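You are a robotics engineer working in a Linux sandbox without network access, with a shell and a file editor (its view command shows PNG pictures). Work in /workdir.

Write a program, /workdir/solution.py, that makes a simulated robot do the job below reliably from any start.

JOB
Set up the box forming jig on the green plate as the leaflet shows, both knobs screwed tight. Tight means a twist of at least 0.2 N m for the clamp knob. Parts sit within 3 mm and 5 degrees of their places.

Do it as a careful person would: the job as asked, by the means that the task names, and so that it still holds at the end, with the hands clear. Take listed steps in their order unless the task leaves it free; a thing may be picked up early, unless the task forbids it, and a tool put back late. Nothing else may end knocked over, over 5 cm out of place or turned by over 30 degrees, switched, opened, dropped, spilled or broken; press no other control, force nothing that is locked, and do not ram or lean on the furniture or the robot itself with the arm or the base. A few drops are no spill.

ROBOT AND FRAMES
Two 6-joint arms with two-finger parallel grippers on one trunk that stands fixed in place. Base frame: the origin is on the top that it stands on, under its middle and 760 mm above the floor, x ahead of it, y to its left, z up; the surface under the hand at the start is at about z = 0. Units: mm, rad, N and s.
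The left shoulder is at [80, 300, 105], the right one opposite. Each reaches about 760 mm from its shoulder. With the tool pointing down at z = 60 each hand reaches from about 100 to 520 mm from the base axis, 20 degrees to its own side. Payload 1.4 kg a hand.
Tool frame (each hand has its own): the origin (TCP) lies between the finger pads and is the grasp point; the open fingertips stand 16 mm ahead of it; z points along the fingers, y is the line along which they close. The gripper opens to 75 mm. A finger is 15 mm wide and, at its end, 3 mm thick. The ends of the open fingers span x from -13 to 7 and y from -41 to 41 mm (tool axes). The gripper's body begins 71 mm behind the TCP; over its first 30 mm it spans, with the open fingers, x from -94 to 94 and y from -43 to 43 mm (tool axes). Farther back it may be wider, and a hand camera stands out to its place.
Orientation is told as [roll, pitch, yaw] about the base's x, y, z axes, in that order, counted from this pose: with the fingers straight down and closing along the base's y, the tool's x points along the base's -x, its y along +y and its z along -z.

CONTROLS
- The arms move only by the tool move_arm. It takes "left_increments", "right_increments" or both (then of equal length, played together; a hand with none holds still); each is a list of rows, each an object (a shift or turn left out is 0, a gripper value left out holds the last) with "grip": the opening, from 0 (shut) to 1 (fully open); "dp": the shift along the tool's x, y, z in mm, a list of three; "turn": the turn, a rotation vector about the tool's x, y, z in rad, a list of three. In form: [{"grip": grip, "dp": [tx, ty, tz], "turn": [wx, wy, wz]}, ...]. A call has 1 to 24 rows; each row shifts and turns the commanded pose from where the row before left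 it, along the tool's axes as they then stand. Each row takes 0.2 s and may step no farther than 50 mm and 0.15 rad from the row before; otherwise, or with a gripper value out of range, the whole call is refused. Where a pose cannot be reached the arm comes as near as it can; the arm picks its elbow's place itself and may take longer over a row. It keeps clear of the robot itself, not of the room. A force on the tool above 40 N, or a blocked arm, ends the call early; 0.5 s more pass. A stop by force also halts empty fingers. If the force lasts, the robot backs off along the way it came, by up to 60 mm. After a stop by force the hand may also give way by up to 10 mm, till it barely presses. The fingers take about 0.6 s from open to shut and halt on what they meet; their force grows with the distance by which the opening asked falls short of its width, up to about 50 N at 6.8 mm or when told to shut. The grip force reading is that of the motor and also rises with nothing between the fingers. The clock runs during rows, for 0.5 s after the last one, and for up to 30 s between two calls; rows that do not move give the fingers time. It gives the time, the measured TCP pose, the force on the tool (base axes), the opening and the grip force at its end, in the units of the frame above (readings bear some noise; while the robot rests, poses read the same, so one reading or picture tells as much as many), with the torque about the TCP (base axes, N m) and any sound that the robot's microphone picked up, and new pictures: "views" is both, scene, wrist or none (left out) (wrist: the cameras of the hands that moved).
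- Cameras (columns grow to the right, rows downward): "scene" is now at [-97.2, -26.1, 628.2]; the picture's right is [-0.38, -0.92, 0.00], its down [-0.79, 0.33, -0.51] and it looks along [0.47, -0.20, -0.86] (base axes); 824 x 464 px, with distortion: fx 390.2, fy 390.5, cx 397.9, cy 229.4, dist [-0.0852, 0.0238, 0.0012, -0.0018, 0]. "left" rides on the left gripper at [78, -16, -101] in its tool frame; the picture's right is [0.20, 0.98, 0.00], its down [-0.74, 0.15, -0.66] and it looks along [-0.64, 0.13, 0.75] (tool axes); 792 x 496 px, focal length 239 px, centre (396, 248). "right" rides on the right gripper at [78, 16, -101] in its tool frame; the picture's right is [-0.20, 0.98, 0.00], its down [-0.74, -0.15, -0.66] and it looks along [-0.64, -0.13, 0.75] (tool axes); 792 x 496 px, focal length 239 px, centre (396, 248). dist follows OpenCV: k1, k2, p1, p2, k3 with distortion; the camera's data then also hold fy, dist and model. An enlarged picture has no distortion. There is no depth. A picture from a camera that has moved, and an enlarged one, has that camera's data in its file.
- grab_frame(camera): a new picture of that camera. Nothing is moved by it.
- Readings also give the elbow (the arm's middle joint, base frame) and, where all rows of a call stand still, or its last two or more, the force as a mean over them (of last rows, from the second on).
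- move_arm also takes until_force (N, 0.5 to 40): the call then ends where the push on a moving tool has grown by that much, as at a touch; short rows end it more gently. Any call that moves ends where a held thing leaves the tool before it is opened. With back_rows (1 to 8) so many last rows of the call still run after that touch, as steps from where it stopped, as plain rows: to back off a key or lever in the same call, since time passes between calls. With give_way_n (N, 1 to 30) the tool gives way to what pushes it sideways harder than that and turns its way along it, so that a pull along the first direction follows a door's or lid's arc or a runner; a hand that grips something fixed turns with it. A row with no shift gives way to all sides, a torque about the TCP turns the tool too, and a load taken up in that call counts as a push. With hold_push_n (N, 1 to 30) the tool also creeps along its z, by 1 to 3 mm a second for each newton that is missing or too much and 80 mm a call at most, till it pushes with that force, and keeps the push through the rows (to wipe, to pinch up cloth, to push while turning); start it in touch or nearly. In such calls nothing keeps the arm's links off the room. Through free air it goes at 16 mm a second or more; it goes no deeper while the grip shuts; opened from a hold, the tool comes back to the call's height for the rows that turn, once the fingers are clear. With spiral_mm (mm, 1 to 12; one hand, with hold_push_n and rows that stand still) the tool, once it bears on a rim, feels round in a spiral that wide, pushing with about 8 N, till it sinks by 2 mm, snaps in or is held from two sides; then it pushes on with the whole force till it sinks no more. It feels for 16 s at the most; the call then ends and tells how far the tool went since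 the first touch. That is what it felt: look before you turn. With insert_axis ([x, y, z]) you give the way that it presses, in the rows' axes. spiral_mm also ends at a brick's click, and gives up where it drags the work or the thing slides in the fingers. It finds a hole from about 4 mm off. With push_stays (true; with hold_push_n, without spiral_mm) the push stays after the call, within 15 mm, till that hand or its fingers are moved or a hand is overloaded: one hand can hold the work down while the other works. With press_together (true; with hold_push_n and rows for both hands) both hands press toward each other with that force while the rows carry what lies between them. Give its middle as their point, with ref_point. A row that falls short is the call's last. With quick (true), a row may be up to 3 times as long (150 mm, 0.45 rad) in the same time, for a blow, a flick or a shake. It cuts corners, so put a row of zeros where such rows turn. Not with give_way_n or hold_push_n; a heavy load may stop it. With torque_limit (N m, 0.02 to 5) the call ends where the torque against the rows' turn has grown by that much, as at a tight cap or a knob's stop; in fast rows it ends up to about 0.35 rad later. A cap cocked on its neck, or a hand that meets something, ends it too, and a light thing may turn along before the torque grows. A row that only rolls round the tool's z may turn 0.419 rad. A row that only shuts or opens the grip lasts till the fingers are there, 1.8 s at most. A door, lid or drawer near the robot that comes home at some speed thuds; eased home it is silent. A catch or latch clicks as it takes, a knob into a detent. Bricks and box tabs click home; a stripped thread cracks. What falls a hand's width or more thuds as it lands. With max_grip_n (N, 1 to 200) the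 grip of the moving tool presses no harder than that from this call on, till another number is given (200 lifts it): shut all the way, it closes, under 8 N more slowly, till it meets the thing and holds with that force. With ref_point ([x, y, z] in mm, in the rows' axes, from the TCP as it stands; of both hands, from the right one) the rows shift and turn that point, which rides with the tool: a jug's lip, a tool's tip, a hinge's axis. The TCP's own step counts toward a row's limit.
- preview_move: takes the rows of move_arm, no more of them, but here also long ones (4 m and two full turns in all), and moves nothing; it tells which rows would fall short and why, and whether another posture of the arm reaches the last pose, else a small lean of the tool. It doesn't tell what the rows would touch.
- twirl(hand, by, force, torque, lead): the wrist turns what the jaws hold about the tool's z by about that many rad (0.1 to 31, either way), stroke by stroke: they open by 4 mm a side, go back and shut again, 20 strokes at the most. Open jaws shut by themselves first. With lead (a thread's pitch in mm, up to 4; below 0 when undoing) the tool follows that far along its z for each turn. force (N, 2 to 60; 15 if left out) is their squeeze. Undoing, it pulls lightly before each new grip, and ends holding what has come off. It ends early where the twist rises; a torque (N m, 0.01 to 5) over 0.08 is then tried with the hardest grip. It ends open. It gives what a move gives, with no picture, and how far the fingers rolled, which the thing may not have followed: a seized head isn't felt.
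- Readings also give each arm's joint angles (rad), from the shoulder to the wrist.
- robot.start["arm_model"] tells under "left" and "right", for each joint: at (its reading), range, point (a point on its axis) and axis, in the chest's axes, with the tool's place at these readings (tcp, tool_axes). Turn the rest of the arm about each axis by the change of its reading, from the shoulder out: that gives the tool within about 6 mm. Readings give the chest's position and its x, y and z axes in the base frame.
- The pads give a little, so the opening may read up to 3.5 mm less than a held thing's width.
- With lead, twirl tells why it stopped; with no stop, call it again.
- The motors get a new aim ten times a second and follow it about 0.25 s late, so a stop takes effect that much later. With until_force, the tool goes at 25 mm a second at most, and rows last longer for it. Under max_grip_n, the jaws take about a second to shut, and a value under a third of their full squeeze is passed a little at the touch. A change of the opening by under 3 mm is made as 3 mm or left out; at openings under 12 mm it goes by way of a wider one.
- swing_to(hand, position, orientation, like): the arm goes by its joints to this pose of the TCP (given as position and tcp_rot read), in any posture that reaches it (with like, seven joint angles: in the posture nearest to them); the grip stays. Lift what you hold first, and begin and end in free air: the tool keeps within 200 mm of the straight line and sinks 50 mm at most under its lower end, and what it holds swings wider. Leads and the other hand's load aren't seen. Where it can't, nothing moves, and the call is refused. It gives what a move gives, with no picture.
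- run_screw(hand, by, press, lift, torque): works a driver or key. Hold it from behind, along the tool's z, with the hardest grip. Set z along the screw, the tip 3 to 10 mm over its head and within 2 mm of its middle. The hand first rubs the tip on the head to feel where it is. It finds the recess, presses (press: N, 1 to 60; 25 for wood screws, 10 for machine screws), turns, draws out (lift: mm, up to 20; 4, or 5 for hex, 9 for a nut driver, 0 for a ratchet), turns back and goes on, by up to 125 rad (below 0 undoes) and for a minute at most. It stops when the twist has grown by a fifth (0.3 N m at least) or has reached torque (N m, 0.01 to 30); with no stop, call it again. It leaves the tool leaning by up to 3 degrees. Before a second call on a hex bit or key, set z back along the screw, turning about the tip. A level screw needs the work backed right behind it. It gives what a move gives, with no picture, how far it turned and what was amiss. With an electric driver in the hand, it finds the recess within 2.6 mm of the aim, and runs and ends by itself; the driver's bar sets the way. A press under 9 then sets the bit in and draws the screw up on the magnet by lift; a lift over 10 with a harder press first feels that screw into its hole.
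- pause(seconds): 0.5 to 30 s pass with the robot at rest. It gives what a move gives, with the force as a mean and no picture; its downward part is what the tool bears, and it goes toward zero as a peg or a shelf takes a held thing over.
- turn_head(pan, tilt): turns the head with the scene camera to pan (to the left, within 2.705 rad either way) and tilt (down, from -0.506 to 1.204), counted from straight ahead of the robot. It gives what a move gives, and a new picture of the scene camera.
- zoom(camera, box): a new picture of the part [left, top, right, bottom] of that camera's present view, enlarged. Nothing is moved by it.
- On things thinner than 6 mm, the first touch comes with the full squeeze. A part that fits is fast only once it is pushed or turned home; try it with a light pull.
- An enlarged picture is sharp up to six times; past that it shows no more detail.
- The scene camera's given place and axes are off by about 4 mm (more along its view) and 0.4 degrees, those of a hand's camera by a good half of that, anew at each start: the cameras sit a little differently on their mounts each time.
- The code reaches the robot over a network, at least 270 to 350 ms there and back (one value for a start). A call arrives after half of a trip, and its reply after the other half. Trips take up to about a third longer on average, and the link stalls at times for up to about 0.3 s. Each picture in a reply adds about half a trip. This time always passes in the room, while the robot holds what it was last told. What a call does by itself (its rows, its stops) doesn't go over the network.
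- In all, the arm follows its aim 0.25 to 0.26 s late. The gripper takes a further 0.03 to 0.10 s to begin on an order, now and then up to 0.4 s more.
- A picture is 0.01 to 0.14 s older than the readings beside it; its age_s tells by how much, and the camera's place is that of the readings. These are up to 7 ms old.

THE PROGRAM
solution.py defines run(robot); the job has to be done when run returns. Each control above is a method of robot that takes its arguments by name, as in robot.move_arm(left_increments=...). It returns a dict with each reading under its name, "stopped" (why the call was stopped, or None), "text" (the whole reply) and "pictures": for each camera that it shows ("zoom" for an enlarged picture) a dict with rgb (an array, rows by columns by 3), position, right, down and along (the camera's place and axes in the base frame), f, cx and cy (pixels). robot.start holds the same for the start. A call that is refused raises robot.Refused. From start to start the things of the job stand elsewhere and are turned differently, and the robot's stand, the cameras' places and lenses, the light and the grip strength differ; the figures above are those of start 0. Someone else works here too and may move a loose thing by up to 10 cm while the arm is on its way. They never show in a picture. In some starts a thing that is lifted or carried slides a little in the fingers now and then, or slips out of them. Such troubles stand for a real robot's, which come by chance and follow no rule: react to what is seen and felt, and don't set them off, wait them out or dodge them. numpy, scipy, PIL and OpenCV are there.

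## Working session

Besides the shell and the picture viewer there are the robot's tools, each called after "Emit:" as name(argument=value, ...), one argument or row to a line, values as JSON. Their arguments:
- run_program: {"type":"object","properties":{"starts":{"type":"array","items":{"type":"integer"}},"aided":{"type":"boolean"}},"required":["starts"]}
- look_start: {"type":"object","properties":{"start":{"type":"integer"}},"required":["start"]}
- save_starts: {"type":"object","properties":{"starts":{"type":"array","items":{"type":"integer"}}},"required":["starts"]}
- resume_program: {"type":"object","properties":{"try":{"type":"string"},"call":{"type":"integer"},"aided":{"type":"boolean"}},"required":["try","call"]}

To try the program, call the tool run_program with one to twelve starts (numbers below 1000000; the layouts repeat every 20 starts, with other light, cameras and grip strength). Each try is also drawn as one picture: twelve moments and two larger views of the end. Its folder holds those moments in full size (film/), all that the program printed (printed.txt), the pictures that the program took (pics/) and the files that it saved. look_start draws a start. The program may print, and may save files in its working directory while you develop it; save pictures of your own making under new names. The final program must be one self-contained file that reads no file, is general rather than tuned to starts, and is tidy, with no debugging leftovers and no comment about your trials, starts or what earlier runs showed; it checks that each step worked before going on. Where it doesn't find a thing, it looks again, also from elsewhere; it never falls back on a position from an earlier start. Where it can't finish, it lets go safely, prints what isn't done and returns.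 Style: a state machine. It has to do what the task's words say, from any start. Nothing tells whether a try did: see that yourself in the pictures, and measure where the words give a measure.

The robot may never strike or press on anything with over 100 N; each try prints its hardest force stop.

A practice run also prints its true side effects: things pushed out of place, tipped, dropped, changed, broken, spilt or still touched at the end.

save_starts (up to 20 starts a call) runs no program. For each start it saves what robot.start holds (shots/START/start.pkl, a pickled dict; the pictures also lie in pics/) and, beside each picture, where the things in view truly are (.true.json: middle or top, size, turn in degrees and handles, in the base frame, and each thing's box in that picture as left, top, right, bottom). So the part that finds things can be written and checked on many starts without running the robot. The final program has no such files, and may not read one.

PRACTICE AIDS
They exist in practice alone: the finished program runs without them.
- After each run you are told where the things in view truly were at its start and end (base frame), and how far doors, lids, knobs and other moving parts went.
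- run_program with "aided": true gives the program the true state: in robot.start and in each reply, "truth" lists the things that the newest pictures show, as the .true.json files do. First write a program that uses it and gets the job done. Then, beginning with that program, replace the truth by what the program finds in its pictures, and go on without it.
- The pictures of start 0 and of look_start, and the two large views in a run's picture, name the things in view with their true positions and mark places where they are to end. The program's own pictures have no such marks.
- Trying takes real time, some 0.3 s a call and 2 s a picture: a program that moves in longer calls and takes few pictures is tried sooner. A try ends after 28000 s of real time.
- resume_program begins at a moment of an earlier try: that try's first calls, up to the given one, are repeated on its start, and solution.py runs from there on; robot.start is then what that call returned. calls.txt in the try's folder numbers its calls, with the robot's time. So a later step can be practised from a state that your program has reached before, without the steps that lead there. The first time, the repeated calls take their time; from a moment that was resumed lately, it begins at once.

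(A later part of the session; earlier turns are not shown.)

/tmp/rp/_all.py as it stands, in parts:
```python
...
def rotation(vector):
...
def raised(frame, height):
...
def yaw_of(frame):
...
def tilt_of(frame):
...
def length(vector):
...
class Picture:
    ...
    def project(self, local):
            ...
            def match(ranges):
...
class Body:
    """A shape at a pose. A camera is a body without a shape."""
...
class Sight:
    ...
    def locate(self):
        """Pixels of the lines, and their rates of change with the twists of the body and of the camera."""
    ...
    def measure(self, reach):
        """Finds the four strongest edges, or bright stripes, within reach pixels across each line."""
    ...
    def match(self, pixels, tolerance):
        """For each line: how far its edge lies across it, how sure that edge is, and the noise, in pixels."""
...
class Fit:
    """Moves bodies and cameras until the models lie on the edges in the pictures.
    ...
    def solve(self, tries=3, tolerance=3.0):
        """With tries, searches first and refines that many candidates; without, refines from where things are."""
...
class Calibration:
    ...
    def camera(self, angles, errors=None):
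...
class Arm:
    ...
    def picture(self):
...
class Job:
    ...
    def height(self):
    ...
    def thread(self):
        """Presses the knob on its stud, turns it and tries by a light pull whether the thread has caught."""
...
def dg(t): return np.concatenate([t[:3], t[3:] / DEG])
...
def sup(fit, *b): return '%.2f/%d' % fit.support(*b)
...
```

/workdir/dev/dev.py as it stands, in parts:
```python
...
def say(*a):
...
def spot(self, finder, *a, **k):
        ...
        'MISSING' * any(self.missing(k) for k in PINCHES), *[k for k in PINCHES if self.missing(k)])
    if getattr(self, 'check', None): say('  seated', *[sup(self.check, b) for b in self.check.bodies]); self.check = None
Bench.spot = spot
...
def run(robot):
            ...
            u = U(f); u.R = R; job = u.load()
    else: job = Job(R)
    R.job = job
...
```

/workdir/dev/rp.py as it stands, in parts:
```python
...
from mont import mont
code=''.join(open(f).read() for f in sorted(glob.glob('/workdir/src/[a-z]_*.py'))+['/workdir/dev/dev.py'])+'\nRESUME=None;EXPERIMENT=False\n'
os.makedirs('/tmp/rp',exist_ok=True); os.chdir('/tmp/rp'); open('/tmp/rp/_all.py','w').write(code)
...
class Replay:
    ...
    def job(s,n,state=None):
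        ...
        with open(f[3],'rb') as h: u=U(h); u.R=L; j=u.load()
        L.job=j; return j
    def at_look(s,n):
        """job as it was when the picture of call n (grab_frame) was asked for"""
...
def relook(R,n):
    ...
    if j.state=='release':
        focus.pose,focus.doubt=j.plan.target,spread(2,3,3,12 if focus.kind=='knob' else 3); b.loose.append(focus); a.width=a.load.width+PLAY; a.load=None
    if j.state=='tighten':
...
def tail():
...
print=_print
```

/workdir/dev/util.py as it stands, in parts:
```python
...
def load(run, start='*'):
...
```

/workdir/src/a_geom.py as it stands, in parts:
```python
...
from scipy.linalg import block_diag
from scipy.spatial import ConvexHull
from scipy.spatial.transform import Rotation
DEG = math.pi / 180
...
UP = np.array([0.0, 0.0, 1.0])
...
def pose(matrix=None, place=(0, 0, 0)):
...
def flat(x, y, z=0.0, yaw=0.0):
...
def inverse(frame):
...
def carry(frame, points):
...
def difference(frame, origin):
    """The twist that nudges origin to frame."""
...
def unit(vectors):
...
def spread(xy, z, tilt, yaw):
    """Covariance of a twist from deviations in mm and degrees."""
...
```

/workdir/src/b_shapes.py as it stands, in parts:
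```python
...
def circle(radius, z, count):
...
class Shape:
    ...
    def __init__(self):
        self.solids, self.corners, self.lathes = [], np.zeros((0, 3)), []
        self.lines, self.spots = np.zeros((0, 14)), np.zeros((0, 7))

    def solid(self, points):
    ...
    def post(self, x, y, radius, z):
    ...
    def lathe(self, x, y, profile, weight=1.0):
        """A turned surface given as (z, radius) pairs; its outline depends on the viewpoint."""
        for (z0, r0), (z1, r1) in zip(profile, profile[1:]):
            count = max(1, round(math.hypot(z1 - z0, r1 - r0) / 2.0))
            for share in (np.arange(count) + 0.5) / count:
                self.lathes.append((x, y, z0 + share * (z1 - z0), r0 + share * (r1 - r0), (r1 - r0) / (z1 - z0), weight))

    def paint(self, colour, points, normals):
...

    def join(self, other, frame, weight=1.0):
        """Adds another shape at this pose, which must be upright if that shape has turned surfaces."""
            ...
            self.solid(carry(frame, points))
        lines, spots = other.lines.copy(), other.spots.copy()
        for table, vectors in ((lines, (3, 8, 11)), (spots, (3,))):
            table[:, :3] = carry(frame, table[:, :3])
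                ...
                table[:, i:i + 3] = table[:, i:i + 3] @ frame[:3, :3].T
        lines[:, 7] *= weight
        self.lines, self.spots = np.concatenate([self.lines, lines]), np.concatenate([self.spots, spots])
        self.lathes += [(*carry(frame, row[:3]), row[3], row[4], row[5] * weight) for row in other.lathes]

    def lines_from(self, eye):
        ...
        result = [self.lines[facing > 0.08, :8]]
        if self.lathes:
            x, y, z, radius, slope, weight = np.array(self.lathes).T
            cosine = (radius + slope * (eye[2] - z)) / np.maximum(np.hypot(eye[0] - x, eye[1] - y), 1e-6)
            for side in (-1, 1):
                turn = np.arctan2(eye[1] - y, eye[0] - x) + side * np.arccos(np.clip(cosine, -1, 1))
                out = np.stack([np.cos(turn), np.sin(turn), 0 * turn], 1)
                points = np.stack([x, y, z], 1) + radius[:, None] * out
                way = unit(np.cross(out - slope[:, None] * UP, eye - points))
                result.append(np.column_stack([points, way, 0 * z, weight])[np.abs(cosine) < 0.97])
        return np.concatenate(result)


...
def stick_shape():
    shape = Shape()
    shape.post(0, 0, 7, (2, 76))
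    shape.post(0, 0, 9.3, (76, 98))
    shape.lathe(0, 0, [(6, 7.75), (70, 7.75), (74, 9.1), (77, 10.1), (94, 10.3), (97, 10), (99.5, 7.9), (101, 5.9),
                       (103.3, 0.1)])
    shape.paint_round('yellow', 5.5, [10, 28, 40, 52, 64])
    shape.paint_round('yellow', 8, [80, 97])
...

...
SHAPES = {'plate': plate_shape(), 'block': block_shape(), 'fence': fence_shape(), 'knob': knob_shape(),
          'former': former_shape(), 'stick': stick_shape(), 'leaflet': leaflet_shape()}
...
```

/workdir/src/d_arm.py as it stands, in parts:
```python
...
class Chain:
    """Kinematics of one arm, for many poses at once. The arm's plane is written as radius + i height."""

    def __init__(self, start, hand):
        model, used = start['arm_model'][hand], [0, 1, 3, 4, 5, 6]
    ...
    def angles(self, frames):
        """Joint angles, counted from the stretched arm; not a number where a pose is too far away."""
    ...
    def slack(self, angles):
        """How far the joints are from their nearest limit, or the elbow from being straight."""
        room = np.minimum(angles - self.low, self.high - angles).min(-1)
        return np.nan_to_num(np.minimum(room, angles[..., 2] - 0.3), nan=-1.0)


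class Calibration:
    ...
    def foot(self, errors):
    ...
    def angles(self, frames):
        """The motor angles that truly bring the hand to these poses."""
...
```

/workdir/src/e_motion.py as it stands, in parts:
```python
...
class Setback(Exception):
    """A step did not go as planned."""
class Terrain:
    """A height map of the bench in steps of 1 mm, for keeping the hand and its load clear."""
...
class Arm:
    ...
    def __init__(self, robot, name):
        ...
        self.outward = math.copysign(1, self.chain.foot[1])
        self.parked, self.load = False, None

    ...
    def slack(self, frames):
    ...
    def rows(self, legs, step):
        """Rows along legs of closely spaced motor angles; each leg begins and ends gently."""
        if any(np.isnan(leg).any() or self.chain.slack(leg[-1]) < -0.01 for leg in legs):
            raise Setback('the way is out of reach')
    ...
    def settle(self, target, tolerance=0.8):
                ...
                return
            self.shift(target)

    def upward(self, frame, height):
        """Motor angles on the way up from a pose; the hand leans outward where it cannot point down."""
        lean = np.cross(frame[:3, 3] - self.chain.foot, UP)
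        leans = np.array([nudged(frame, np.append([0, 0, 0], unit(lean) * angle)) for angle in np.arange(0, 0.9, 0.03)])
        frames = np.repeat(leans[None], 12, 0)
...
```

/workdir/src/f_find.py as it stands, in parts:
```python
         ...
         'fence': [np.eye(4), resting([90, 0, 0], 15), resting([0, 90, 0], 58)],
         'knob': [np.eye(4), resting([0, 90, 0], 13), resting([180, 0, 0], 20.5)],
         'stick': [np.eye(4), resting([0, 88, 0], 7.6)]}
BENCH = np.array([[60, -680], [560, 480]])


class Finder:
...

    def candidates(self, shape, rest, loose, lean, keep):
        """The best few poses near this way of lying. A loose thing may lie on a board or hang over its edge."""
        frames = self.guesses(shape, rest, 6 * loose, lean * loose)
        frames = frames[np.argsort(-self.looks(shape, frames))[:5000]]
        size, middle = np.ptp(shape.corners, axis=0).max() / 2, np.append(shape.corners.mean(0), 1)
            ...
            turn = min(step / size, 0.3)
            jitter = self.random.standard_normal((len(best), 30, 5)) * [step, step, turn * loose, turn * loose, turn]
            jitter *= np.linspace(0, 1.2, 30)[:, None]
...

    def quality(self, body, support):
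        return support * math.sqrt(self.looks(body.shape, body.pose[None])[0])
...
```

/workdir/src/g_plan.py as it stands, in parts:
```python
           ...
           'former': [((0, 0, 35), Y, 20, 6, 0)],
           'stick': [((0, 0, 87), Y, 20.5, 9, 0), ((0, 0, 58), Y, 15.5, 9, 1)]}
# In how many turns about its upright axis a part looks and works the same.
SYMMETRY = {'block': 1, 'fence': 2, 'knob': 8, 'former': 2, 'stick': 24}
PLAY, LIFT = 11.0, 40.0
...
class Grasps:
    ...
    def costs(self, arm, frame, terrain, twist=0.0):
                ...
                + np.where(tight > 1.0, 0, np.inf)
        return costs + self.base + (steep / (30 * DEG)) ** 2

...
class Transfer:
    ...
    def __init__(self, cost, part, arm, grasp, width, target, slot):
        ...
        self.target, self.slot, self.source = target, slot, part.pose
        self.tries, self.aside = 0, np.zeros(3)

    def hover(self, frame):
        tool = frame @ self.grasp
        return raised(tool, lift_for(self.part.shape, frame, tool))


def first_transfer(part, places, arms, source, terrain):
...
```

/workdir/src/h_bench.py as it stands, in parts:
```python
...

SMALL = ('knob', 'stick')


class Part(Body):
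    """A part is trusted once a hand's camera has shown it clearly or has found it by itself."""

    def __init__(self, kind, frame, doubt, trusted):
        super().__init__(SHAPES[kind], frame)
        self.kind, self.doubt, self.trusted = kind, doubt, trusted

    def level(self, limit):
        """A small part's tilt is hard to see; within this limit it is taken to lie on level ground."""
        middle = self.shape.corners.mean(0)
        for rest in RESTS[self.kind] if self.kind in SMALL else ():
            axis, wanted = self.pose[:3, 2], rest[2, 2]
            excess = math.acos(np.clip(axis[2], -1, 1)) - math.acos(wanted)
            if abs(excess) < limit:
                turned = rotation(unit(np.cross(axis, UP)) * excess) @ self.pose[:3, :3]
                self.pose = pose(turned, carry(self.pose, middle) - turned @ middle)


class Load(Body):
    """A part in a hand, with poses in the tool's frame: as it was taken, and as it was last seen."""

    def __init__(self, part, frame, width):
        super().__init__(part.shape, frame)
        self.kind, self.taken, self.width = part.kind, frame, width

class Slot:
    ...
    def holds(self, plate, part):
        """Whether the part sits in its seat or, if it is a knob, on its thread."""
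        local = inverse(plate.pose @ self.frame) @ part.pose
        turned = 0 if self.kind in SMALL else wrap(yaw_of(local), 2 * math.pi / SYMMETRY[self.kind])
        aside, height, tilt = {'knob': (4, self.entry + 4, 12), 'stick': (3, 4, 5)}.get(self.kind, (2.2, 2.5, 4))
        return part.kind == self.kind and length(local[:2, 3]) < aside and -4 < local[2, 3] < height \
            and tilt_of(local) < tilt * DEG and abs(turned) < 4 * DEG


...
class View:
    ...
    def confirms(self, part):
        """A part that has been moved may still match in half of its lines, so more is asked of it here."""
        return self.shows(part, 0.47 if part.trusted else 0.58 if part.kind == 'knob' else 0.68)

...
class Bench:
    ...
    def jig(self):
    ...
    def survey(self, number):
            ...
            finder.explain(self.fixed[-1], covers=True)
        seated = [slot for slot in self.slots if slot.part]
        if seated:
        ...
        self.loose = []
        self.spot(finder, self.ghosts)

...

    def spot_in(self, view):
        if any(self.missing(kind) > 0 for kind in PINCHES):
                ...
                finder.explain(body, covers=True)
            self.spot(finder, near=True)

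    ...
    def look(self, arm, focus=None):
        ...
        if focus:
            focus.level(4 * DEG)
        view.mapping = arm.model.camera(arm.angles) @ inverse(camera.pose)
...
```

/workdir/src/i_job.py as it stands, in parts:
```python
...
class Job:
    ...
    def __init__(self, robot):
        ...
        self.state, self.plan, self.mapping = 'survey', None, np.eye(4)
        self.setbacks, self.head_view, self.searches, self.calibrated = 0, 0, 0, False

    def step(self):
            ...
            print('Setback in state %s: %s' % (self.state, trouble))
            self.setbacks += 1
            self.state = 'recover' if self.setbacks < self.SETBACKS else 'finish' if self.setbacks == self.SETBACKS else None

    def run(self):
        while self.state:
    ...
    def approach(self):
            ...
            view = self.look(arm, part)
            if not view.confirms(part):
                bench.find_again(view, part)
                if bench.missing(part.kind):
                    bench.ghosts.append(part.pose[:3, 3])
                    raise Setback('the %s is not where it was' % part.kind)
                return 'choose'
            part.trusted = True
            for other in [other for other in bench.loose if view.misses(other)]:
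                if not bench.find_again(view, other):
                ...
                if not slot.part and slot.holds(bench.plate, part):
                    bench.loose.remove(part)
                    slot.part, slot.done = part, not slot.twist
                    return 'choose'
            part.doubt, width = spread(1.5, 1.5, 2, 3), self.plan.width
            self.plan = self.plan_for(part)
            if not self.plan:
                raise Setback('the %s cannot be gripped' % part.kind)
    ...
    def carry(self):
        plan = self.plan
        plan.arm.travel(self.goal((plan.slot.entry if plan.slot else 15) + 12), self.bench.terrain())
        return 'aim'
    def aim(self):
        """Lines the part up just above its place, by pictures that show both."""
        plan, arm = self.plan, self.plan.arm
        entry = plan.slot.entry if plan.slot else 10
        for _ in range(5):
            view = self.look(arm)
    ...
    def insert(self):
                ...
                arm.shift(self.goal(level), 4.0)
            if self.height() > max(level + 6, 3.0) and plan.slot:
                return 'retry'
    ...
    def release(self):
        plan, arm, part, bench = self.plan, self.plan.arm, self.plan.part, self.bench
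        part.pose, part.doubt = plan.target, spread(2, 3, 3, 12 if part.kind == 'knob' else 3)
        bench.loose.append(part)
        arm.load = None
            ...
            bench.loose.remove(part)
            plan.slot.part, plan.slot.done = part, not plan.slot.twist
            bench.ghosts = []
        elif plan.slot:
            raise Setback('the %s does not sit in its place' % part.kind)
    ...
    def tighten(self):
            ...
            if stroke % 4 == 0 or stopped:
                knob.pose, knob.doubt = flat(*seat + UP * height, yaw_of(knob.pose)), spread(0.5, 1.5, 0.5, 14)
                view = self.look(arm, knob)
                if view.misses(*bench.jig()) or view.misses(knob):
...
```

```bash
cd /workdir && cp -r src src_v018 && python3 - <<'E'
import re
def sub(f,a,b,n=1):
    s=open(f).read(); assert s.count(a)>=1,(f,a); open(f,'w').write(s.replace(a,b) if n==0 else s.replace(a,b,n))
f='src/a_geom.py'
sub(f,"from scipy.spatial import ConvexHull","from scipy.ndimage import gaussian_filter1d\nfrom scipy.spatial import ConvexHull")
f='src/b_shapes.py'
sub(f,"self.solids, self.corners, self.lathes = [], np.zeros((0, 3)), []","self.solids, self.corners, self.lathes = [], np.zeros((0, 3)), np.zeros((0, 6))")
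sub(f,"""        for (z0, r0), (z1, r1) in zip(profile, profile[1:]):
            count = max(1, round(math.hypot(z1 - z0, r1 - r0) / 2.0))
            for share in (np.arange(count) + 0.5) / count:
                self.lathes.append((x, y, z0 + share * (z1 - z0), r0 + share * (r1 - r0), (r1 - r0) / (z1 - z0), weight))
""","""        z = np.arange(profile[0][0] + 0.5, profile[-1][0], 0.05 if len(profile) > 2 else 1.0)
        radius = np.interp(z, *np.transpose(profile))
        slope = gaussian_filter1d(np.gradient(radius, z), 4, mode='nearest')
        self.lathes = np.concatenate([self.lathes, np.transpose(np.broadcast_arrays(x, y, z, radius, slope, weight))])
""")
sub(f,"""        lines, spots = other.lines.copy(), other.spots.copy()
        for table, vectors in ((lines, (3, 8, 11)), (spots, (3,))):""","""        lines, spots, lathes = other.lines.copy(), other.spots.copy(), other.lathes.copy()
        for table, vectors in ((lines, (3, 8, 11)), (spots, (3,)), (lathes, ())):""")
sub(f,"def join(self, other, frame, weight=1.0):","def join(self, other, frame):")
sub(f,"        lines[:, 7] *= weight\n","")
sub(f,"        self.lathes += [(*carry(frame, row[:3]), row[3], row[4], row[5] * weight) for row in other.lathes]\n","        self.lathes = np.concatenate([self.lathes, lathes])\n")
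sub(f,"""        if self.lathes:
            x, y, z, radius, slope, weight = np.array(self.lathes).T
            cosine = (radius + slope * (eye[2] - z)) / np.maximum(np.hypot(eye[0] - x, eye[1] - y), 1e-6)
            for side in (-1, 1):
                turn = np.arctan2(eye[1] - y, eye[0] - x) + side * np.arccos(np.clip(cosine, -1, 1))
                out = np.stack([np.cos(turn), np.sin(turn), 0 * turn], 1)
                points = np.stack([x, y, z], 1) + radius[:, None] * out
                way = unit(np.cross(out - slope[:, None] * UP, eye - points))
                result.append(np.column_stack([points, way, 0 * z, weight])[np.abs(cosine) < 0.97])
""","""        x, y, z, radius, slope, weight = self.lathes.T
        cosine = (radius + slope * (eye[2] - z)) / np.maximum(np.hypot(eye[0] - x, eye[1] - y), 1e-6)
        for side in (-1, 1) if len(z) else ():
            turn = np.arctan2(eye[1] - y, eye[0] - x) + side * np.arccos(np.clip(cosine, -1, 1))
            out = np.stack([np.cos(turn), np.sin(turn), 0 * turn], 1)
            points = np.stack([x, y, z], 1) + radius[:, None] * out
            way = unit(np.cross(out - slope[:, None] * UP, eye - points))
            rows = np.column_stack([points, way, 0 * z, weight])[np.abs(cosine) < 1]
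            run = np.cumsum(np.linalg.norm(np.cross(np.diff(rows[:, :3], axis=0), unit(eye)), axis=1))
            result.append(rows[1:][np.diff(run // 1.5, prepend=-1) > 0])
""")
sub(f,"""    shape.post(0, 0, 7, (2, 76))
    shape.post(0, 0, 9.3, (76, 98))
    shape.lathe(0, 0, [(6, 7.75), (70, 7.75), (74, 9.1), (77, 10.1), (94, 10.3), (97, 10), (99.5, 7.9), (101, 5.9),
                       (103.3, 0.1)])
""","""    shape.solid([*circle(4.6, 0.3, 12), *circle(7.6, 6, 12), *circle(7.6, 78, 12)])
    shape.solid([*circle(10, 78, 12), *circle(10, 94, 12), *circle(5, 100, 12)])
    dome = [(93 + 9 * math.sin(turn), 10.5 * math.cos(turn)) for turn in np.linspace(0, math.pi / 2, 30)]
    shape.lathe(0, 0, [(0, 5), (6, 8), (70, 8), (78, 10.5), *dome])
""")
sub('src/f_find.py',"resting([0, 88, 0], 7.6)","resting([0, 88.4, 0], 7.85)")
sub('src/g_plan.py',"'stick': [((0, 0, 87), Y, 20.5, 9, 0), ((0, 0, 58), Y, 15.5, 9, 1)]","'stick': [((0, 0, 86), Y, 21, 9, 0), ((0, 0, 58), Y, 16, 9, 1)]")
E
cat > /tmp/a.py <<'E'
exec(open('/workdir/dev/rp.py').read())
def resid(f,b):
    rows=[]
    for s in f.sights:
        if s.body is not b: continue
        s.measure(5); px=s.locate()[0]; gap,sure,noise=s.match(px,1.5)
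        P=carry(b.pose,s.lines[:,:3]); inner=carry(b.pose,np.column_stack([0*s.lines[:,:2],np.clip(s.lines[:,2],8,92)]))
        sg=np.sign(((px-s.picture.project(carry(inverse(s.camera.pose),inner)))*s.normal).sum(1))
        rows+= [(z,g,u) for z,g,u in zip(s.lines[:,2],gap*sg/s.scale,sure) if u>0.5]
    r=np.array(rows); e=[0,5,7,25,45,69,77,80,92,95,97,99,101,103]
    return ' '.join('%5.2f'%np.median(r[(r[:,0]>a)&(r[:,0]<=c),1]) if ((r[:,0]>a)&(r[:,0]<=c)).any() else '    -' for a,c in zip(e,e[1:]))
R=Replay('018_start44')
for n in (641,631,651,627):
    j,a,focus,V=relook(R,n)
    b=Body(SHAPES['stick'],flat(213,-269.6,8,-2.7*DEG)@RESTS['stick'][1])
    f=Fit([(V.pictures[-1],V.camera)],[b],{b:spread(3,2,0.01,3)}).solve()
    print(n,b.pose[:3,3],sup(f),resid(f,b))
ims=[]
for s,ns in ((44,(471,475,484,491,501)),(51,(486,490,495,503,511,516)),(47,(497,502,507)),(50,(493,501)),(42,(473,479)),(43,(456,461)),(53,(460,468))):
    R=Replay('018_start%d'%s)
    for n in ns:
        j,a,focus,V=relook(R,n); b=V.held.bodies[0]
        print(s,n,sup(V.held),dg(difference(a.load.pose@inverse(a.load.taken),np.eye(4))),'off',dg(difference(inverse(V.mapping)@a.pose@a.load.pose,j.plan.target))[:3],resid(V.held,b))
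E
python3 /tmp/a.py 2>&1 | cut -c1-220 | tail -40
```

```text
641 [ 212.7 -269.5   17.4] 0.83/142 -0.03 -0.08  0.00  0.02  0.01  0.15  0.07  0.03 -0.03  0.16  0.18 -0.11     -
631 [ 212.1 -270.4   17.5] 0.83/140 -0.02 -0.05  0.02  0.04  0.05  0.10  0.07  0.00 -0.06  0.15  0.14 -0.09     -
651 [ 212.7 -269.5   17.6] 0.84/142 -0.01 -0.09  0.01  0.03  0.03  0.15  0.02  0.06 -0.01  0.21  0.18 -0.07     -
627 [ 212.4 -269.8   18.1] 0.84/144 -0.04  0.02  0.04  0.04  0.05  0.13  0.10  0.05  0.01  0.19  0.18 -0.08     -
44 471 0.83/83 [ 2.5  0.6  8.3 -0.1 -0.6  0. ] off [ 4.8 -3.1 26.7]  0.05  0.02 -0.03 -0.03 -0.03 -0.00 -0.27 -0.32     - -0.58 -0.00 -0.11     -
44 475 0.84/80 [ 2.6  0.6  8.1 -0.  -0.7 -0. ] off [ 0.7  2.4 27.9]  0.06 -0.01 -0.05 -0.04 -0.04 -0.04 -0.11 -0.40     - -0.50 -0.01 -0.12     -
44 484 0.84/81 [ 2.6  0.6  8.1 -0.  -0.6  0. ] off [ 0.1  1.9 27.8]  0.04  0.00 -0.04 -0.04 -0.04 -0.06 -0.17 -0.09     - -0.49 -0.02 -0.12     -
44 491 0.84/81 [ 2.6  0.6  8.2 -0.  -0.5 -0. ] off [ 1.3  2.  25.3]  0.06  0.01 -0.06 -0.04 -0.03 -0.03 -0.16 -0.32     - -0.47 -0.01 -0.10     -
44 501 0.85/81 [ 2.4  0.6  8.  -0.1  3.  -0. ] off [-0.1 -1.4 27.8]  0.11  0.02 -0.05 -0.05 -0.06 -0.05 -0.19     -     -     -  0.01 -0.10     -
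51 486 0.82/77 [ 1.5 -0.6 -0.2 -0.4 -0.2  0.3] off [ 0.1  3.4 39.9] -0.04 -0.04 -0.00 -0.04 -0.05  0.06 -0.03     -     -  0.02 -0.04 -0.04     -
51 490 0.77/77 [ 1.5 -0.6 -0.1 -0.3 -0.1  0.3] off [ 4.1  0.2 28.3] -0.11 -0.02  0.02  0.04 -0.05  0.05 -0.03     -     -  0.19 -0.02 -0.02     -
51 495 0.85/77 [ 1.7 -0.5 -0.3 -0.3 -0.2  0.2] off [-4.9  0.4 29.2]  0.09  0.08 -0.06 -0.02 -0.02  0.03 -0.00     -     -  0.14  0.00 -0.08     -
51 503 0.84/76 [ 1.5 -0.6 -0.2 -0.3 -0.1  0.3] off [ 4.2 -0.4 27.7] -0.04  0.01 -0.00 -0.01 -0.08  0.07 -0.02     -     -  0.19 -0.01 -0.06     -
51 511 0.85/81 [ 0.8 -0.5 -0.6 -0.3  6.6  0.4] off [-9.6 -3.  30.7]  0.04 -0.01 -0.04 -0.01 -0.04 -0.01 -0.02 -0.06     -     -  0.06 -0.07     -
51 516 0.84/81 [ 0.8 -0.5 -0.7 -0.3  6.6  0.4] off [-4.4  1.  27.8]  0.08  0.01 -0.03 -0.03 -0.06 -0.03 -0.08 -0.05     -     -  0.04 -0.05     -
47 497 0.79/74 [-1.5  0.   2.9 -0.4  0.1  0.3] off [ 3.8 -0.2 37.3]  0.08 -0.02 -0.03 -0.27 -0.23  0.04 -0.10     -     -     -  0.11 -0.05     -
47 502 0.78/73 [-1.5  0.   2.8 -0.4  0.2  0.3] off [ 1.6 -1.8 27.6]  0.04 -0.02 -0.02 -0.19 -0.23  0.07     -     -     -     -  0.12 -0.09     -
47 507 0.80/74 [-1.5  0.1  2.8 -0.3  0.1  0.2] off [-0.7  1.  27.9] -0.01  0.00 -0.03 -0.10 -0.25  0.04 -0.09     -     -     -  0.12 -0.08     -
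50 493 0.84/78 [-1.5  0.1  1.6 -0.4  5.7  0.4] off [-5.6 -3.  36.9]  0.10 -0.03 -0.02 -0.07 -0.10 -0.07     -     -     -     -  0.16 -0.09     -
50 501 0.83/78 [-1.7  0.1  1.7 -0.3  5.8  0.3] off [ 1.4 -0.3 28.5]  0.09 -0.01 -0.09 -0.09 -0.10 -0.05     -     -     -     -  0.07 -0.06     -
42 473 0.79/75 [-2.2 -0.1  3.3  0.5  0.3 -0.4] off [ 1.9 -2.6 36.3]  0.21  0.10 -0.13 -0.26 -0.17  0.12     -     -     -     -  0.11 -0.04     -
42 479 0.80/74 [-1.8  0.1  2.8  0.6  0.3 -0.5] off [-0.8  1.  27.8]  0.03 -0.01 -0.05 -0.12 -0.19  0.07     -     -     -     -  0.11 -0.06     -
43 456 0.83/74 [-0.1  0.1  2.6  0.6 -0.2 -0.5] off [ 4.  -1.5 37.1] -0.00 -0.01  0.02 -0.06 -0.08  0.03  0.06     -     -     - -0.01 -0.04     -
43 461 0.84/74 [-0.2  0.1  2.6  0.6 -0.2 -0.5] off [ 3.1  1.  27.8] -0.04 -0.07  0.02 -0.06 -0.08  0.05 -0.06     -     -     - -0.01 -0.07     -
53 460 0.84/74 [-0.8  0.1  1.8 -0.3 -0.2  0.2] off [ 1.   1.8 35.3]  0.04  0.01 -0.05 -0.04 -0.09 -0.01 -0.08     -     -     -  0.03  0.05     -
53 468 0.85/74 [-0.8  0.1  1.7 -0.3 -0.2  0.2] off [ 2.2  0.4 29. ]  0.01  0.00 -0.08 -0.04 -0.07  0.00 -0.07     -     -     -  0.01 -0.02     -
```

```bash
cd /workdir && python3 - <<'E'
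import re
def sub(f,a,b,n=1):
    s=open(f).read(); assert s.count(a)>=1,(f,a); open(f,'w').write(s.replace(a,b) if n==0 else s.replace(a,b,n))
sub('src/b_shapes.py',"(93 + 9 * math.sin(turn)","(94 + 7.7 * math.sin(turn)")
# ---- self clearance
f='src/d_arm.py'
sub(f,'''        """How far the joints are from their nearest limit, or the elbow from being straight."""
        room = np.minimum(angles - self.low, self.high - angles).min(-1)
        return np.nan_to_num(np.minimum(room, angles[..., 2] - 0.3), nan=-1.0)
''','''        """How far the joints are from their limits, the elbow from being straight, and the hand from the upper arm."""
        room = np.minimum(angles - self.low, self.high - angles).min(-1)
        x, y, z = np.moveaxis((self.frames(angles * [0, 1, 1, 1, 1, 1]) @ self.BULK)[..., :3, :], -2, 0)
        along = (x - self.foot[0] + 1j * z - self.shoulder) * np.exp(1j * angles[..., 1:2])
        apart = np.hypot(abs(along - np.clip(along.real, 0, self.upper)), y - self.foot[1]) - self.BULK_RADII
        return np.nan_to_num(np.min([room, angles[..., 2] - 0.3, apart.min(-1) / 110], 0), nan=-1.0)
''')
sub(f,'''The arm's plane is written as radius + i height."""
''','''The arm's plane is written as radius + i height."""
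    BULK, BULK_RADII = np.array([[78, 0, -101, 1], [-44, 0, -100, 1], [-44, 0, -166, 1]]).T, (58, 118, 118)
''')
f='src/e_motion.py'
sub(f,"self.parked, self.load = False, None","self.parked, self.load, self.shunned = False, None, []")
sub(f,"self.chain.slack(leg[-1]) < -0.01","self.chain.slack(leg[-1]) < min(-0.01, self.chain.slack(leg[0]) - 0.01)")
sub(f,'''                return
            self.shift(target)
''','''                return
            self.shift(target)
        gap = difference(target, self.pose)
        if length(gap[:3]) > 6 or length(gap[3:]) > 5 * DEG:
            raise Setback('the %s hand does not reach its aim' % self.name)
''')
# ---- finder
f='src/f_find.py'
sub(f,'''BENCH = np.array([[60, -680], [560, 480]])
''','''SMALL = ('knob', 'stick')
BENCH = np.array([[60, -680], [560, 480]])


def nearest_rest(kind, frame):
    """The way of lying that comes nearest to this pose in the slope of the part's axis, and the angle between them."""
    rest = min(RESTS[kind], key=lambda rest: abs(tilt_of(frame) - tilt_of(rest)))
    return rest, abs(tilt_of(frame) - tilt_of(rest))
''')
sub(f,'''    def candidates(self, shape, rest, loose, lean, keep):
        """The best few poses near this way of lying. A loose thing may lie on a board or hang over its edge."""
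        frames = self.guesses(shape, rest, 6 * loose, lean * loose)
''','''    def candidates(self, shape, rest, ground, lean, rocks, keep):
        """The best few poses near this way of lying. A thing that rocks may hang over an edge."""
        frames = self.guesses(shape, rest, ground, lean * rocks)
''')
sub(f,"[step, step, turn * loose, turn * loose, turn]","[step, step, turn * rocks, turn * rocks, turn]")
s=open(f).read()
s=s[:s.index("    def quality(self")]+'''    def quality(self, kind, body, fit):
        """How sure a fit is. A small part's outline allows more than one tilt, so a level one counts for more."""
        support, seen = fit.support(body)
        odd = min(nearest_rest(kind, body.pose)[1] / (20 * DEG), 1) if kind in SMALL else 0
        return support * seen / (seen + 6) * math.sqrt(self.looks(body.shape, body.pose[None])[0]) * (1 - 0.2 * odd)

    def find(self, kind, count, shape=None, ground=None, ghosts=()):
        """The poses of up to count things of this kind, the surest first. Loose things come with their ground."""
        shape, loose, fits, chosen = shape or SHAPES[kind], ground is not None, [], []
        attempts = [(rest, lean * DEG) for leans in ((0, 11), (16,)) for rest in RESTS[kind] for lean in leans]
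        for number, (rest, lean) in enumerate(attempts, 1):
            rocks = loose and (lean > 0 or kind not in SMALL)
            for frame in self.candidates(shape, rest, 6 * loose, lean, rocks, 3 * (count - len(chosen)) + 2):
                body = Body(shape, self.afloat(shape, frame, ground) if loose else frame)
                doubt = spread(3, 4, 5 if rocks else 0.3, 8) if loose else spread(10, 0.1, 0.02, 2)
                fit = Fit([(self.picture, self.camera)], [body], {body: doubt}, self.known).solve(2 if loose else 5)
                if all(length(body.pose[:3, 3] - ghost) > 15 for ghost in ghosts):
                    fits.append((body, fit))
            while fits and len(chosen) < count:
                qualities = [self.quality(kind, *entry) for entry in fits]
                if max(qualities) < (self.SURE if number < len(attempts) else self.LIKELY[kind]):
                    break
                chosen.append(fits.pop(int(np.argmax(qualities)))[0])
                chosen[-1].quality = max(qualities)
                self.explain(chosen[-1])
            if len(chosen) == count:
                break
        self.qualities = [body.quality for body in chosen]
        self.rejected = sorted(self.quality(kind, *entry) for entry in fits)[-1:]
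        return [body.pose for body in chosen]
'''
open(f,'w').write(s)
# ---- planner
f='src/g_plan.py'
sub(f,'''        return costs + self.base''','''        for tool in arm.shunned:
            near = np.linalg.norm(tools[..., :3, 3] - tool[:3, 3], axis=-1) < 12
            costs += 3 * (near & ((tools * tool)[..., :3, :3].sum((2, 3)) > 2.95))
        return costs + self.base''')
sub(f,'''        self.tries, self.aside = 0, np.zeros(3)
''','''        self.tries, self.aside = 0, np.zeros(3)

    @property
    def entry(self):
        """The height above the target at which the part is lined up; a stick may have to clear its cup."""
        return self.slot.entry if self.slot else 22 if self.part.kind == 'stick' else 10
''')
# ---- bench
f='src/h_bench.py'
s=open(f).read()
a=s.index("SMALL = ("); b=s.index("class Load")
s=s[:a]+'''class Part(Body):
    """A part is trusted once a hand's camera has shown it clearly."""

    def __init__(self, kind, frame):
        super().__init__(SHAPES[kind], frame)
        self.kind, self.doubt, self.trusted = kind, None, False

    def level(self):
        """A small part's tilt is hard to see: where it is slight, the part is taken to lie level. Tells whether it does."""
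        rest, angle = nearest_rest(self.kind, self.pose)
        if self.kind not in SMALL or angle > 4 * DEG:
            return False
        middle = self.shape.corners.mean(0)
        x, y = self.pose[:2, 2] if abs(rest[2, 2]) < 0.5 else (self.pose @ inverse(rest))[:2, 0]
        turned = rotation(UP * math.atan2(y, x)) @ rest[:3, :3]
        self.pose = pose(turned, carry(self.pose, middle) - turned @ middle)
        return True

    def loosen(self, xy, z, tilt, yaw):
        """Sets how far the pose may be off, in mm and degrees."""
        self.doubt = spread(xy, z, min(tilt, 1) if self.level() else tilt, 12 if self.kind == 'knob' else yaw)


'''+s[b:]
open(f,'w').write(s)
sub(f,'''        """Whether the part sits in its seat or, if it is a knob, on its thread."""''','''        """Whether the part is on its pins, in its pocket or on its thread; nothing else could be so near its seat."""''')
sub(f,'''        aside, height, tilt = {'knob': (4, self.entry + 4, 12), 'stick': (3, 4, 5)}.get(self.kind, (2.2, 2.5, 4))
        return part.kind == self.kind and length(local[:2, 3]) < aside and -4 < local[2, 3] < height \\
            and tilt_of(local) < tilt * DEG and abs(turned) < 4 * DEG
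''','''        aside, height, tilt = (4, self.entry + 4, 12) if self.twist else (7, 7, 5)
        return part.kind == self.kind and length(local[:2, 3]) < aside and -7 < local[2, 3] < height \\
            and tilt_of(local) < tilt * DEG and abs(turned) < 4 * DEG

    def take(self, plate, part):
        """Books the part as being in this slot, with the pose that the slot forces on it."""
        seat = plate.pose @ self.frame
        local = inverse(seat) @ part.pose
        turned = yaw_of(local) if self.twist else 0
        shift = {'knob': UP * max(local[2, 3], 0), 'former': np.clip(local[:3, 3], -2, 2) * [1, 1, 0]}.get(self.kind, 0 * UP)
        part.pose, self.part, self.done = seat @ flat(*shift, turned), part, not self.twist
''')
sub(f,"return self.shows(part, 0.47 if part.trusted else 0.58 if part.kind == 'knob' else 0.68)","return self.shows(part, 0.47 if part.trusted else 0.54 if part.kind == 'knob' else 0.6)")
s=open(f).read()
a=s.index("        seated = [slot for slot in self.slots if slot.part]"); b=s.index("    def spot_in")
s=s[:a]+'''        self.check_slots(finder)
        self.loose = []
        self.spot(finder, self.ghosts)

    def check_slots(self, finder):
        """Clears the slots whose parts are gone, and books parts that sit in the slots next to be filled."""
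        views, seated = [(finder.picture, finder.camera)], [slot for slot in self.slots if slot.part]
        if seated:
            doubts = {slot.part: spread(0.3, 0.3, 0.1, 0.3) for slot in seated}
            self.check = fit = Fit(views, self.jig(), doubts, finder.known).solve(0)
            for slot in seated:
                support, seen = fit.support(slot.part)
                if support < 0.3 and seen > 20:
                    slot.part, slot.done = None, False
        empty = [slot for slot in self.slots if not slot.part]
        for slot in [slot for slot in empty if slot.kind == empty[0].kind]:
            part = Part(slot.kind, raised(self.plate.pose @ slot.frame, slot.entry * bool(slot.twist) / 2))
            part.loosen(*{'knob': (0.5, 2, 1), 'former': (1.5, 0.3, 0.2), 'stick': (0.3, 0.3, 1)}.get(slot.kind, (0.4, 0.3, 0.2)), 0.5)
            fit = Fit(views, [part], {part: part.doubt}, finder.known + self.jig()).solve()
            slot.quality = finder.quality(slot.kind, part, fit), fit.support()[0]
            if finder.quality(slot.kind, part, fit) > 0.5 and slot.holds(self.plate, part):
                slot.take(self.plate, part)

    def spot(self, finder, ghosts=()):
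        """Looks for the parts that are missing."""
        for body in self.jig() + self.loose:
            finder.explain(body)
        ground = Terrain(self.jig(), floor=0)
        for kind in ('former', 'stick', 'block', 'fence', 'knob'):
            if self.missing(kind) > 0:
                for frame in finder.find(kind, self.missing(kind), None, ground, ghosts):
                    part = Part(kind, frame)
                    part.loosen(3, 2, 4, 4)
                    sight = np.append(unit(finder.camera.pose[:3, 3] - frame[:3, 3]) * 5, [0, 0, 0])
                    part.doubt += np.outer(sight, sight)
                    self.loose.append(part)
                    self.loose[-1].quality = finder.qualities.pop(0)

'''+s[b:]
open(f,'w').write(s)
sub(f,"self.spot(finder, near=True)","self.spot(finder, self.ghosts)")
sub(f,"focus.level(4 * DEG)","focus.level()")
E
cat > /tmp/a.py <<'E'
exec(open('/workdir/dev/rp.py').read())
R=Replay('018_start57')
j,a=R.at_look(406); b=j.bench
k=j.plan.part; k.pose=flat(179,-233,0,math.pi)@RESTS['knob'][1]; k.pose[2,3]=18; k.loosen(3,4,4,4)
V=b.look(a,k); tail(); print(k.pose.round(2))
im=cv2.imread('v406z.jpg'); cv2.imwrite('/workdir/out/a.png',im[300:850,450:1100])
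E
python3 /tmp/a.py 2>&1 | cut -c1-220 | tail -40
```

```text
  v406 0.8s plate 0.82/156 C [ 1.5 -0.5 -0.5 -0.1  0.1  0.2] focus 0.57/176 at [ 179.4 -233.1   16.5] tilt 90.0 
[[  -0.    -0.    -1.   179.4]
 [   0.    -1.     0.  -233.1]
 [  -1.     0.     0.    16.5]
 [   0.     0.     0.     1. ]]
```

View /workdir/out/a.png

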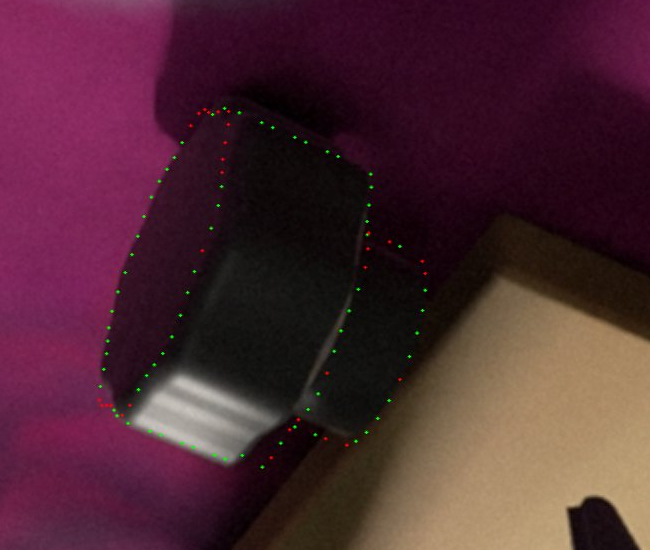

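```bash
cd /workdir && cat > /tmp/a.py <<'E'
import pickle
for s in (42,50,53):
    out=[]
    with open('/workdir/runs/018_start%d/replies.pkl'%s,'rb') as h:
        while True:
            try: n,name,k,r=pickle.load(h)
            except EOFError: break
            for hand in('left','right'):
                rows=k.get(hand+'_increments')
                if rows and rows[0].get('grip')==0: out.append('%.1f'%r[hand+'_grip_width'])
    print(s,' '.join(out))
E
python3 /tmp/a.py
```

```text
42 43.2 43.2 43.2 43.2 29.8 29.6 26.0 26.0 26.0 26.0 26.0 26.0 26.0 26.0 26.0 25.8 25.8 25.8 25.8 25.8 25.8 25.8 26.0 26.0 26.0 25.8 25.8 25.8 25.8 25.8 26.0 26.0 26.0 26.0 26.0 26.0 26.0 25.8 21.6 19.0
50 43.2 43.3 43.1 43.1 29.8 29.8 26.1 25.9 25.9 25.9 26.0 25.9 26.0 26.0 26.0 26.1 26.1 26.1 26.0 26.0 26.0 26.1 26.1 25.9 25.9 26.0 26.0 26.0 26.0 26.0 26.1 26.1 26.1 26.1 26.1 26.0 26.0 26.1 21.7 19.1
53 43.4 43.2 43.4 43.2 29.9 29.9 26.6 26.6 26.6 26.5 26.5 26.5 26.3 26.1 26.3 26.3 26.5 26.5 26.5 26.5 26.6 26.1 26.6 26.5 26.5 26.5 26.3 26.1 26.3 26.5 26.5 26.5 26.5 26.6 26.6 26.6 26.6 26.6 21.8 18.7
```

```bash
cd /workdir && python3 - <<'E'
import re
def sub(f,a,b,n=1):
    s=open(f).read(); assert s.count(a)>=1,(f,a); open(f,'w').write(s.replace(a,b) if n==0 else s.replace(a,b,n))
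f='src/f_find.py'
sub(f,"resting([0, 90, 0], 13)","resting([0, 90, 0], 13.7)")
sub(f,'''    return rest, abs(tilt_of(frame) - tilt_of(rest))
''','''    return rest, abs(tilt_of(frame) - tilt_of(rest))


def doubt_of(kind, frame, *deviations):
    """The covariance of a part's pose; a knob's lobes may stand anywhere round its axis."""
    spin = np.append([0, 0, 0], frame[:3, 2]) * 13 * DEG * (kind == 'knob')
    return spread(*deviations) + np.outer(spin, spin)
''')
sub(f,"doubt = spread(3, 4, 5 if rocks else 0.3, 8) if loose","doubt = doubt_of(kind, frame, 3, 4, 5 if rocks else 0.3, 8) if loose")
sub('src/g_plan.py',"'knob': 8,","'knob': 24,")
f='src/h_bench.py'
sub(f,'''        middle = self.shape.corners.mean(0)
        x, y = self.pose[:2, 2] if abs(rest[2, 2]) < 0.5 else (self.pose @ inverse(rest))[:2, 0]
        turned = rotation(UP * math.atan2(y, x)) @ rest[:3, :3]
''','''        middle, excess = self.shape.corners.mean(0), tilt_of(self.pose) - tilt_of(rest)
        turned = rotation(unit(np.cross(self.pose[:3, 2], UP)) * excess) @ self.pose[:3, :3]
''')
sub(f,"self.doubt = spread(xy, z, min(tilt, 1) if self.level() else tilt, 12 if self.kind == 'knob' else yaw)","tilt = min(tilt, 1) if self.level() else tilt\n        self.doubt = doubt_of(self.kind, self.pose, xy, z, tilt, yaw)")
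sub(f,'''        turned = yaw_of(local) if self.twist else 0
''','''        turned = yaw_of(local) if self.twist else 0
''')
f='src/i_job.py'
sub(f,'''            self.setbacks += 1
''','''            self.setbacks += 1
            self.shun()
''')
sub(f,'''    def run(self):''','''    def shun(self):
        """Makes the hand's pose at which a step failed dearer, so that the next plan differs."""
        plan = self.plan
        if self.state in ('approach', 'grip') and plan:
            plan.arm.shunned.append(plan.part.pose @ plan.grasp)
        elif self.state in ('carry', 'aim', 'retry', 'insert', 'thread') and plan.arm.load:
            plan.arm.shunned.append(plan.target @ plan.grasp)

    def run(self):''')
sub(f,'''            if not view.confirms(part):
                bench.find_again(view, part)
                if bench.missing(part.kind):
                    bench.ghosts.append(part.pose[:3, 3])
                    raise Setback('the %s is not where it was' % part.kind)
                return 'choose'
''','''            if not view.confirms(part):
                found = bench.find_again(view, part)
                self.doubts += 1
                if not found or self.doubts % 3 == 0:
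                    bench.ghosts.append(part.pose[:3, 3])
                    raise Setback('the %s is not where it was' % part.kind)
                return 'choose'
''')
sub(f,"self.setbacks, self.head_view, self.searches, self.calibrated = 0, 0, 0, False","self.setbacks, self.head_view, self.searches, self.doubts, self.calibrated = 0, 0, 0, 0, False")
sub(f,'''                    bench.loose.remove(part)
                    slot.part, slot.done = part, not slot.twist
                    return 'choose'
            part.doubt, width = spread(1.5, 1.5, 2, 3), self.plan.width
            self.plan = self.plan_for(part)
''','''                    bench.loose.remove(part)
                    slot.take(bench.plate, part)
                    return 'choose'
            part.loosen(1.5, 1.5, 2, 3)
            width, self.plan = self.plan.width, self.plan_for(part)
''')
sub(f,"self.goal((plan.slot.entry if plan.slot else 15) + 12)","self.goal(plan.entry + 14)")
sub(f,'''        plan, arm = self.plan, self.plan.arm
        entry = plan.slot.entry if plan.slot else 10
        for _ in range(5):''','''        plan, arm, entry = self.plan, self.plan.arm, self.plan.entry
        for _ in range(5):''')
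sub(f,'''        plan, arm = self.plan, self.plan.arm
        entry = plan.slot.entry if plan.slot else 10
        for level in np.linspace(entry - 9, -3, math.ceil((entry - 6) / 11) + 1):''','''        plan, arm, entry = self.plan, self.plan.arm, self.plan.entry
        for level in np.linspace(entry - 9, -3, math.ceil((entry - 6) / 11) + 1):''')
sub(f,"if self.height() > max(level + 6, 3.0) and plan.slot:","if self.height() > max(level + 6, 9 if plan.part.kind == 'stick' else 4) and plan.slot:")
sub(f,'''        part.pose, part.doubt = plan.target, spread(2, 3, 3, 12 if part.kind == 'knob' else 3)
''','''        part.pose = plan.target
        part.loosen(2, 3, 3, 3)
''')
sub(f,'''            plan.slot.part, plan.slot.done = part, not plan.slot.twist
            bench.ghosts = []
''','''            plan.slot.take(bench.plate, part)
            bench.ghosts, self.searches, self.doubts = [], 0, 0
''')
sub(f,'''                knob.pose, knob.doubt = flat(*seat + UP * height, yaw_of(knob.pose)), spread(0.5, 1.5, 0.5, 14)
''','''                knob.pose = flat(*seat + UP * height, yaw_of(knob.pose))
                knob.loosen(0.5, 1.5, 0.5, 5)
''')
f='dev/rp.py'
sub(f,"focus.pose,focus.doubt=j.plan.target,spread(2,3,3,12 if focus.kind=='knob' else 3);","focus.pose=j.plan.target; focus.loosen(2,3,3,3);")
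sub(f,"        L.job=j; return j","        for a in j.arms: vars(a).setdefault('shunned',[])\n        vars(j).setdefault('doubts',0); L.job=j; return j")
f='dev/dev.py'
sub(f,"    else: job = Job(R)","        for a in job.arms: vars(a).setdefault('shunned', [])\n        vars(job).setdefault('doubts', 0)\n    else: job = Job(R)")
sub(f,"    if getattr(self, 'check', None): say('  seated', *[sup(self.check, b) for b in self.check.bodies]); self.check = None","    if getattr(self, 'check', None): say('  seated', *[sup(self.check, b) for b in self.check.bodies], '| open', *['%s %.2f/%.2f' % (s.kind, *vars(s).pop('quality')) for s in self.slots if 'quality' in vars(s)]); self.check = None")
E
cat > /tmp/a.py <<'E'
exec(open('/workdir/dev/rp.py').read())
def fix(j):
    for b in j.bench.fixed:
        if isinstance(b.shape.lathes,list): b.shape.lathes=np.zeros((0,6))
    return j
R=Replay('018_start57')
j,a=R.at_look(406); b=j.bench
k=j.plan.part; k.pose=flat(179,-233,0,math.pi)@RESTS['knob'][1]; k.pose[2,3]=18; k.loosen(3,4,4,4)
V=b.look(a,k); print(k.pose.round(2))
im=cv2.imread('v406z.jpg'); cv2.imwrite('/workdir/out/a.png',im[300:850,450:1100])
t0=time.time(); p=j.plan_for(k); print(p and (p.cost,p.arm.name,p.target.round(1),(k.pose@p.grasp).round(2)),time.time()-t0)
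for s,n in ((57,347),(42,168),(51,171),(44,89),(44,618),(44,699),(47,149)):
    R=Replay('018_start%d'%s); j=R.job(n,'survey'); j.step()
tail()
E
python3 /tmp/a.py 2>&1 | cut -c1-320 | tail -40
```

```text
[[   0.    -0.    -1.   179.4]
 [   0.1   -1.     0.  -232.4]
 [  -1.    -0.1    0.    16.1]
 [   0.     0.     0.     1. ]]
None 2.8040223121643066
  v406 0.9s plate 0.82/156 C [ 1.5 -0.5 -0.5 -0.1  0.1  0.2] focus 0.58/176 at [ 179.4 -232.5   16.1] tilt 90.0 
#347 t=0 survey
  s352 17.0s plate [283.7 -63.6   0. ] -90.3 | former [ 356. -348.    5.] t0 q0.73 | knob [ 180. -235.   16.] t90 q0.53 MISSING stick
  seated 0.77/321 0.73/151 0.81/139 0.81/127 0.77/139 0.83/133 0.81/149 0.71/73 | open knob 0.00/0.19
#168 t=0 survey
  s174 8.2s plate [ 283.9 -158.6   -0. ] -90.1 | former [ 371. -476.    5.] t0 q0.76 | stick [ 220. -470.  -14.] t0 q0.56 | knob [ 207. -345.    7.] t0 q0.72 | knob [ 207. -398.    7.] t0 q0.69 
  seated 0.69/367 0.72/151 0.82/125 0.82/117 0.80/134 0.83/157 | open fence 0.70/0.81
#171 t=0 survey
  s177 4.6s plate [ 238.6 -148.6   -0. ] -95.9 | former [ 331. -387.    3.] t1 q0.74 | stick [ 218. -451.    2.] t6 q0.62 | knob [ 210. -333.    7.] t0 q0.70 | knob [ 209. -385.    7.] t0 q0.66 
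  seated 0.72/385 0.74/151 0.82/134 0.79/117 0.79/140 0.85/150 | open fence 0.71/0.83
#89 t=0 survey
  s95 8.0s plate [242.  -62.3   0. ] 8.9 | former [ 393. -298.    4.] t0 q0.70 | stick [ 217. -348.    6.] t5 q0.61 | block [243. 178.   8.] t1 q0.71 | fence [342. 194.   6.] t3 q0.76 | fence [396. 194.   5.] t2 q0.65 | knob [ 210. -234.    7.] t0 q0.72 | knob [ 237. -281.    6.] t0 q0.72 
  seated 0.78/523 0.82/125 0.83/117 0.77/140 | open block 0.00/0.06
#618 t=0 survey
  s623 4.2s plate [241.9 -60.5   0. ] 9.0 | stick [ 216. -273.    3.] t83 q0.64 
  seated 0.70/181 0.80/106 0.82/117 0.75/140 0.80/124 0.79/132 0.84/128 0.61/75 0.69/75 0.65/150 | open stick 0.02/0.07
#699 t=0 survey
  s704 3.0s plate [245.4 -61.7   0. ] 8.9 | stick [ 218. -271.   12.] t88 q0.61 
  seated 0.79/159 0.82/105 0.84/117 0.74/140 0.79/127 0.82/127 0.82/128 0.58/75 0.69/75 0.79/162 | open stick 0.02/0.08
#149 t=0 survey
  s155 13.9s plate [ 290.5 -155.8   -0. ] -90.0 | former [ 384. -457.    7.] t0 q0.79 | stick [ 220. -458.    8.] t6 q0.63 | knob [ 214. -395.    7.] t0 q0.73 | knob [ 262. -383.    7.] t0 q0.67 MISSING fence
  seated 0.78/382 0.75/151 0.81/125 0.83/117 0.81/136 0.83/157 | open fence 0.02/0.32
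```

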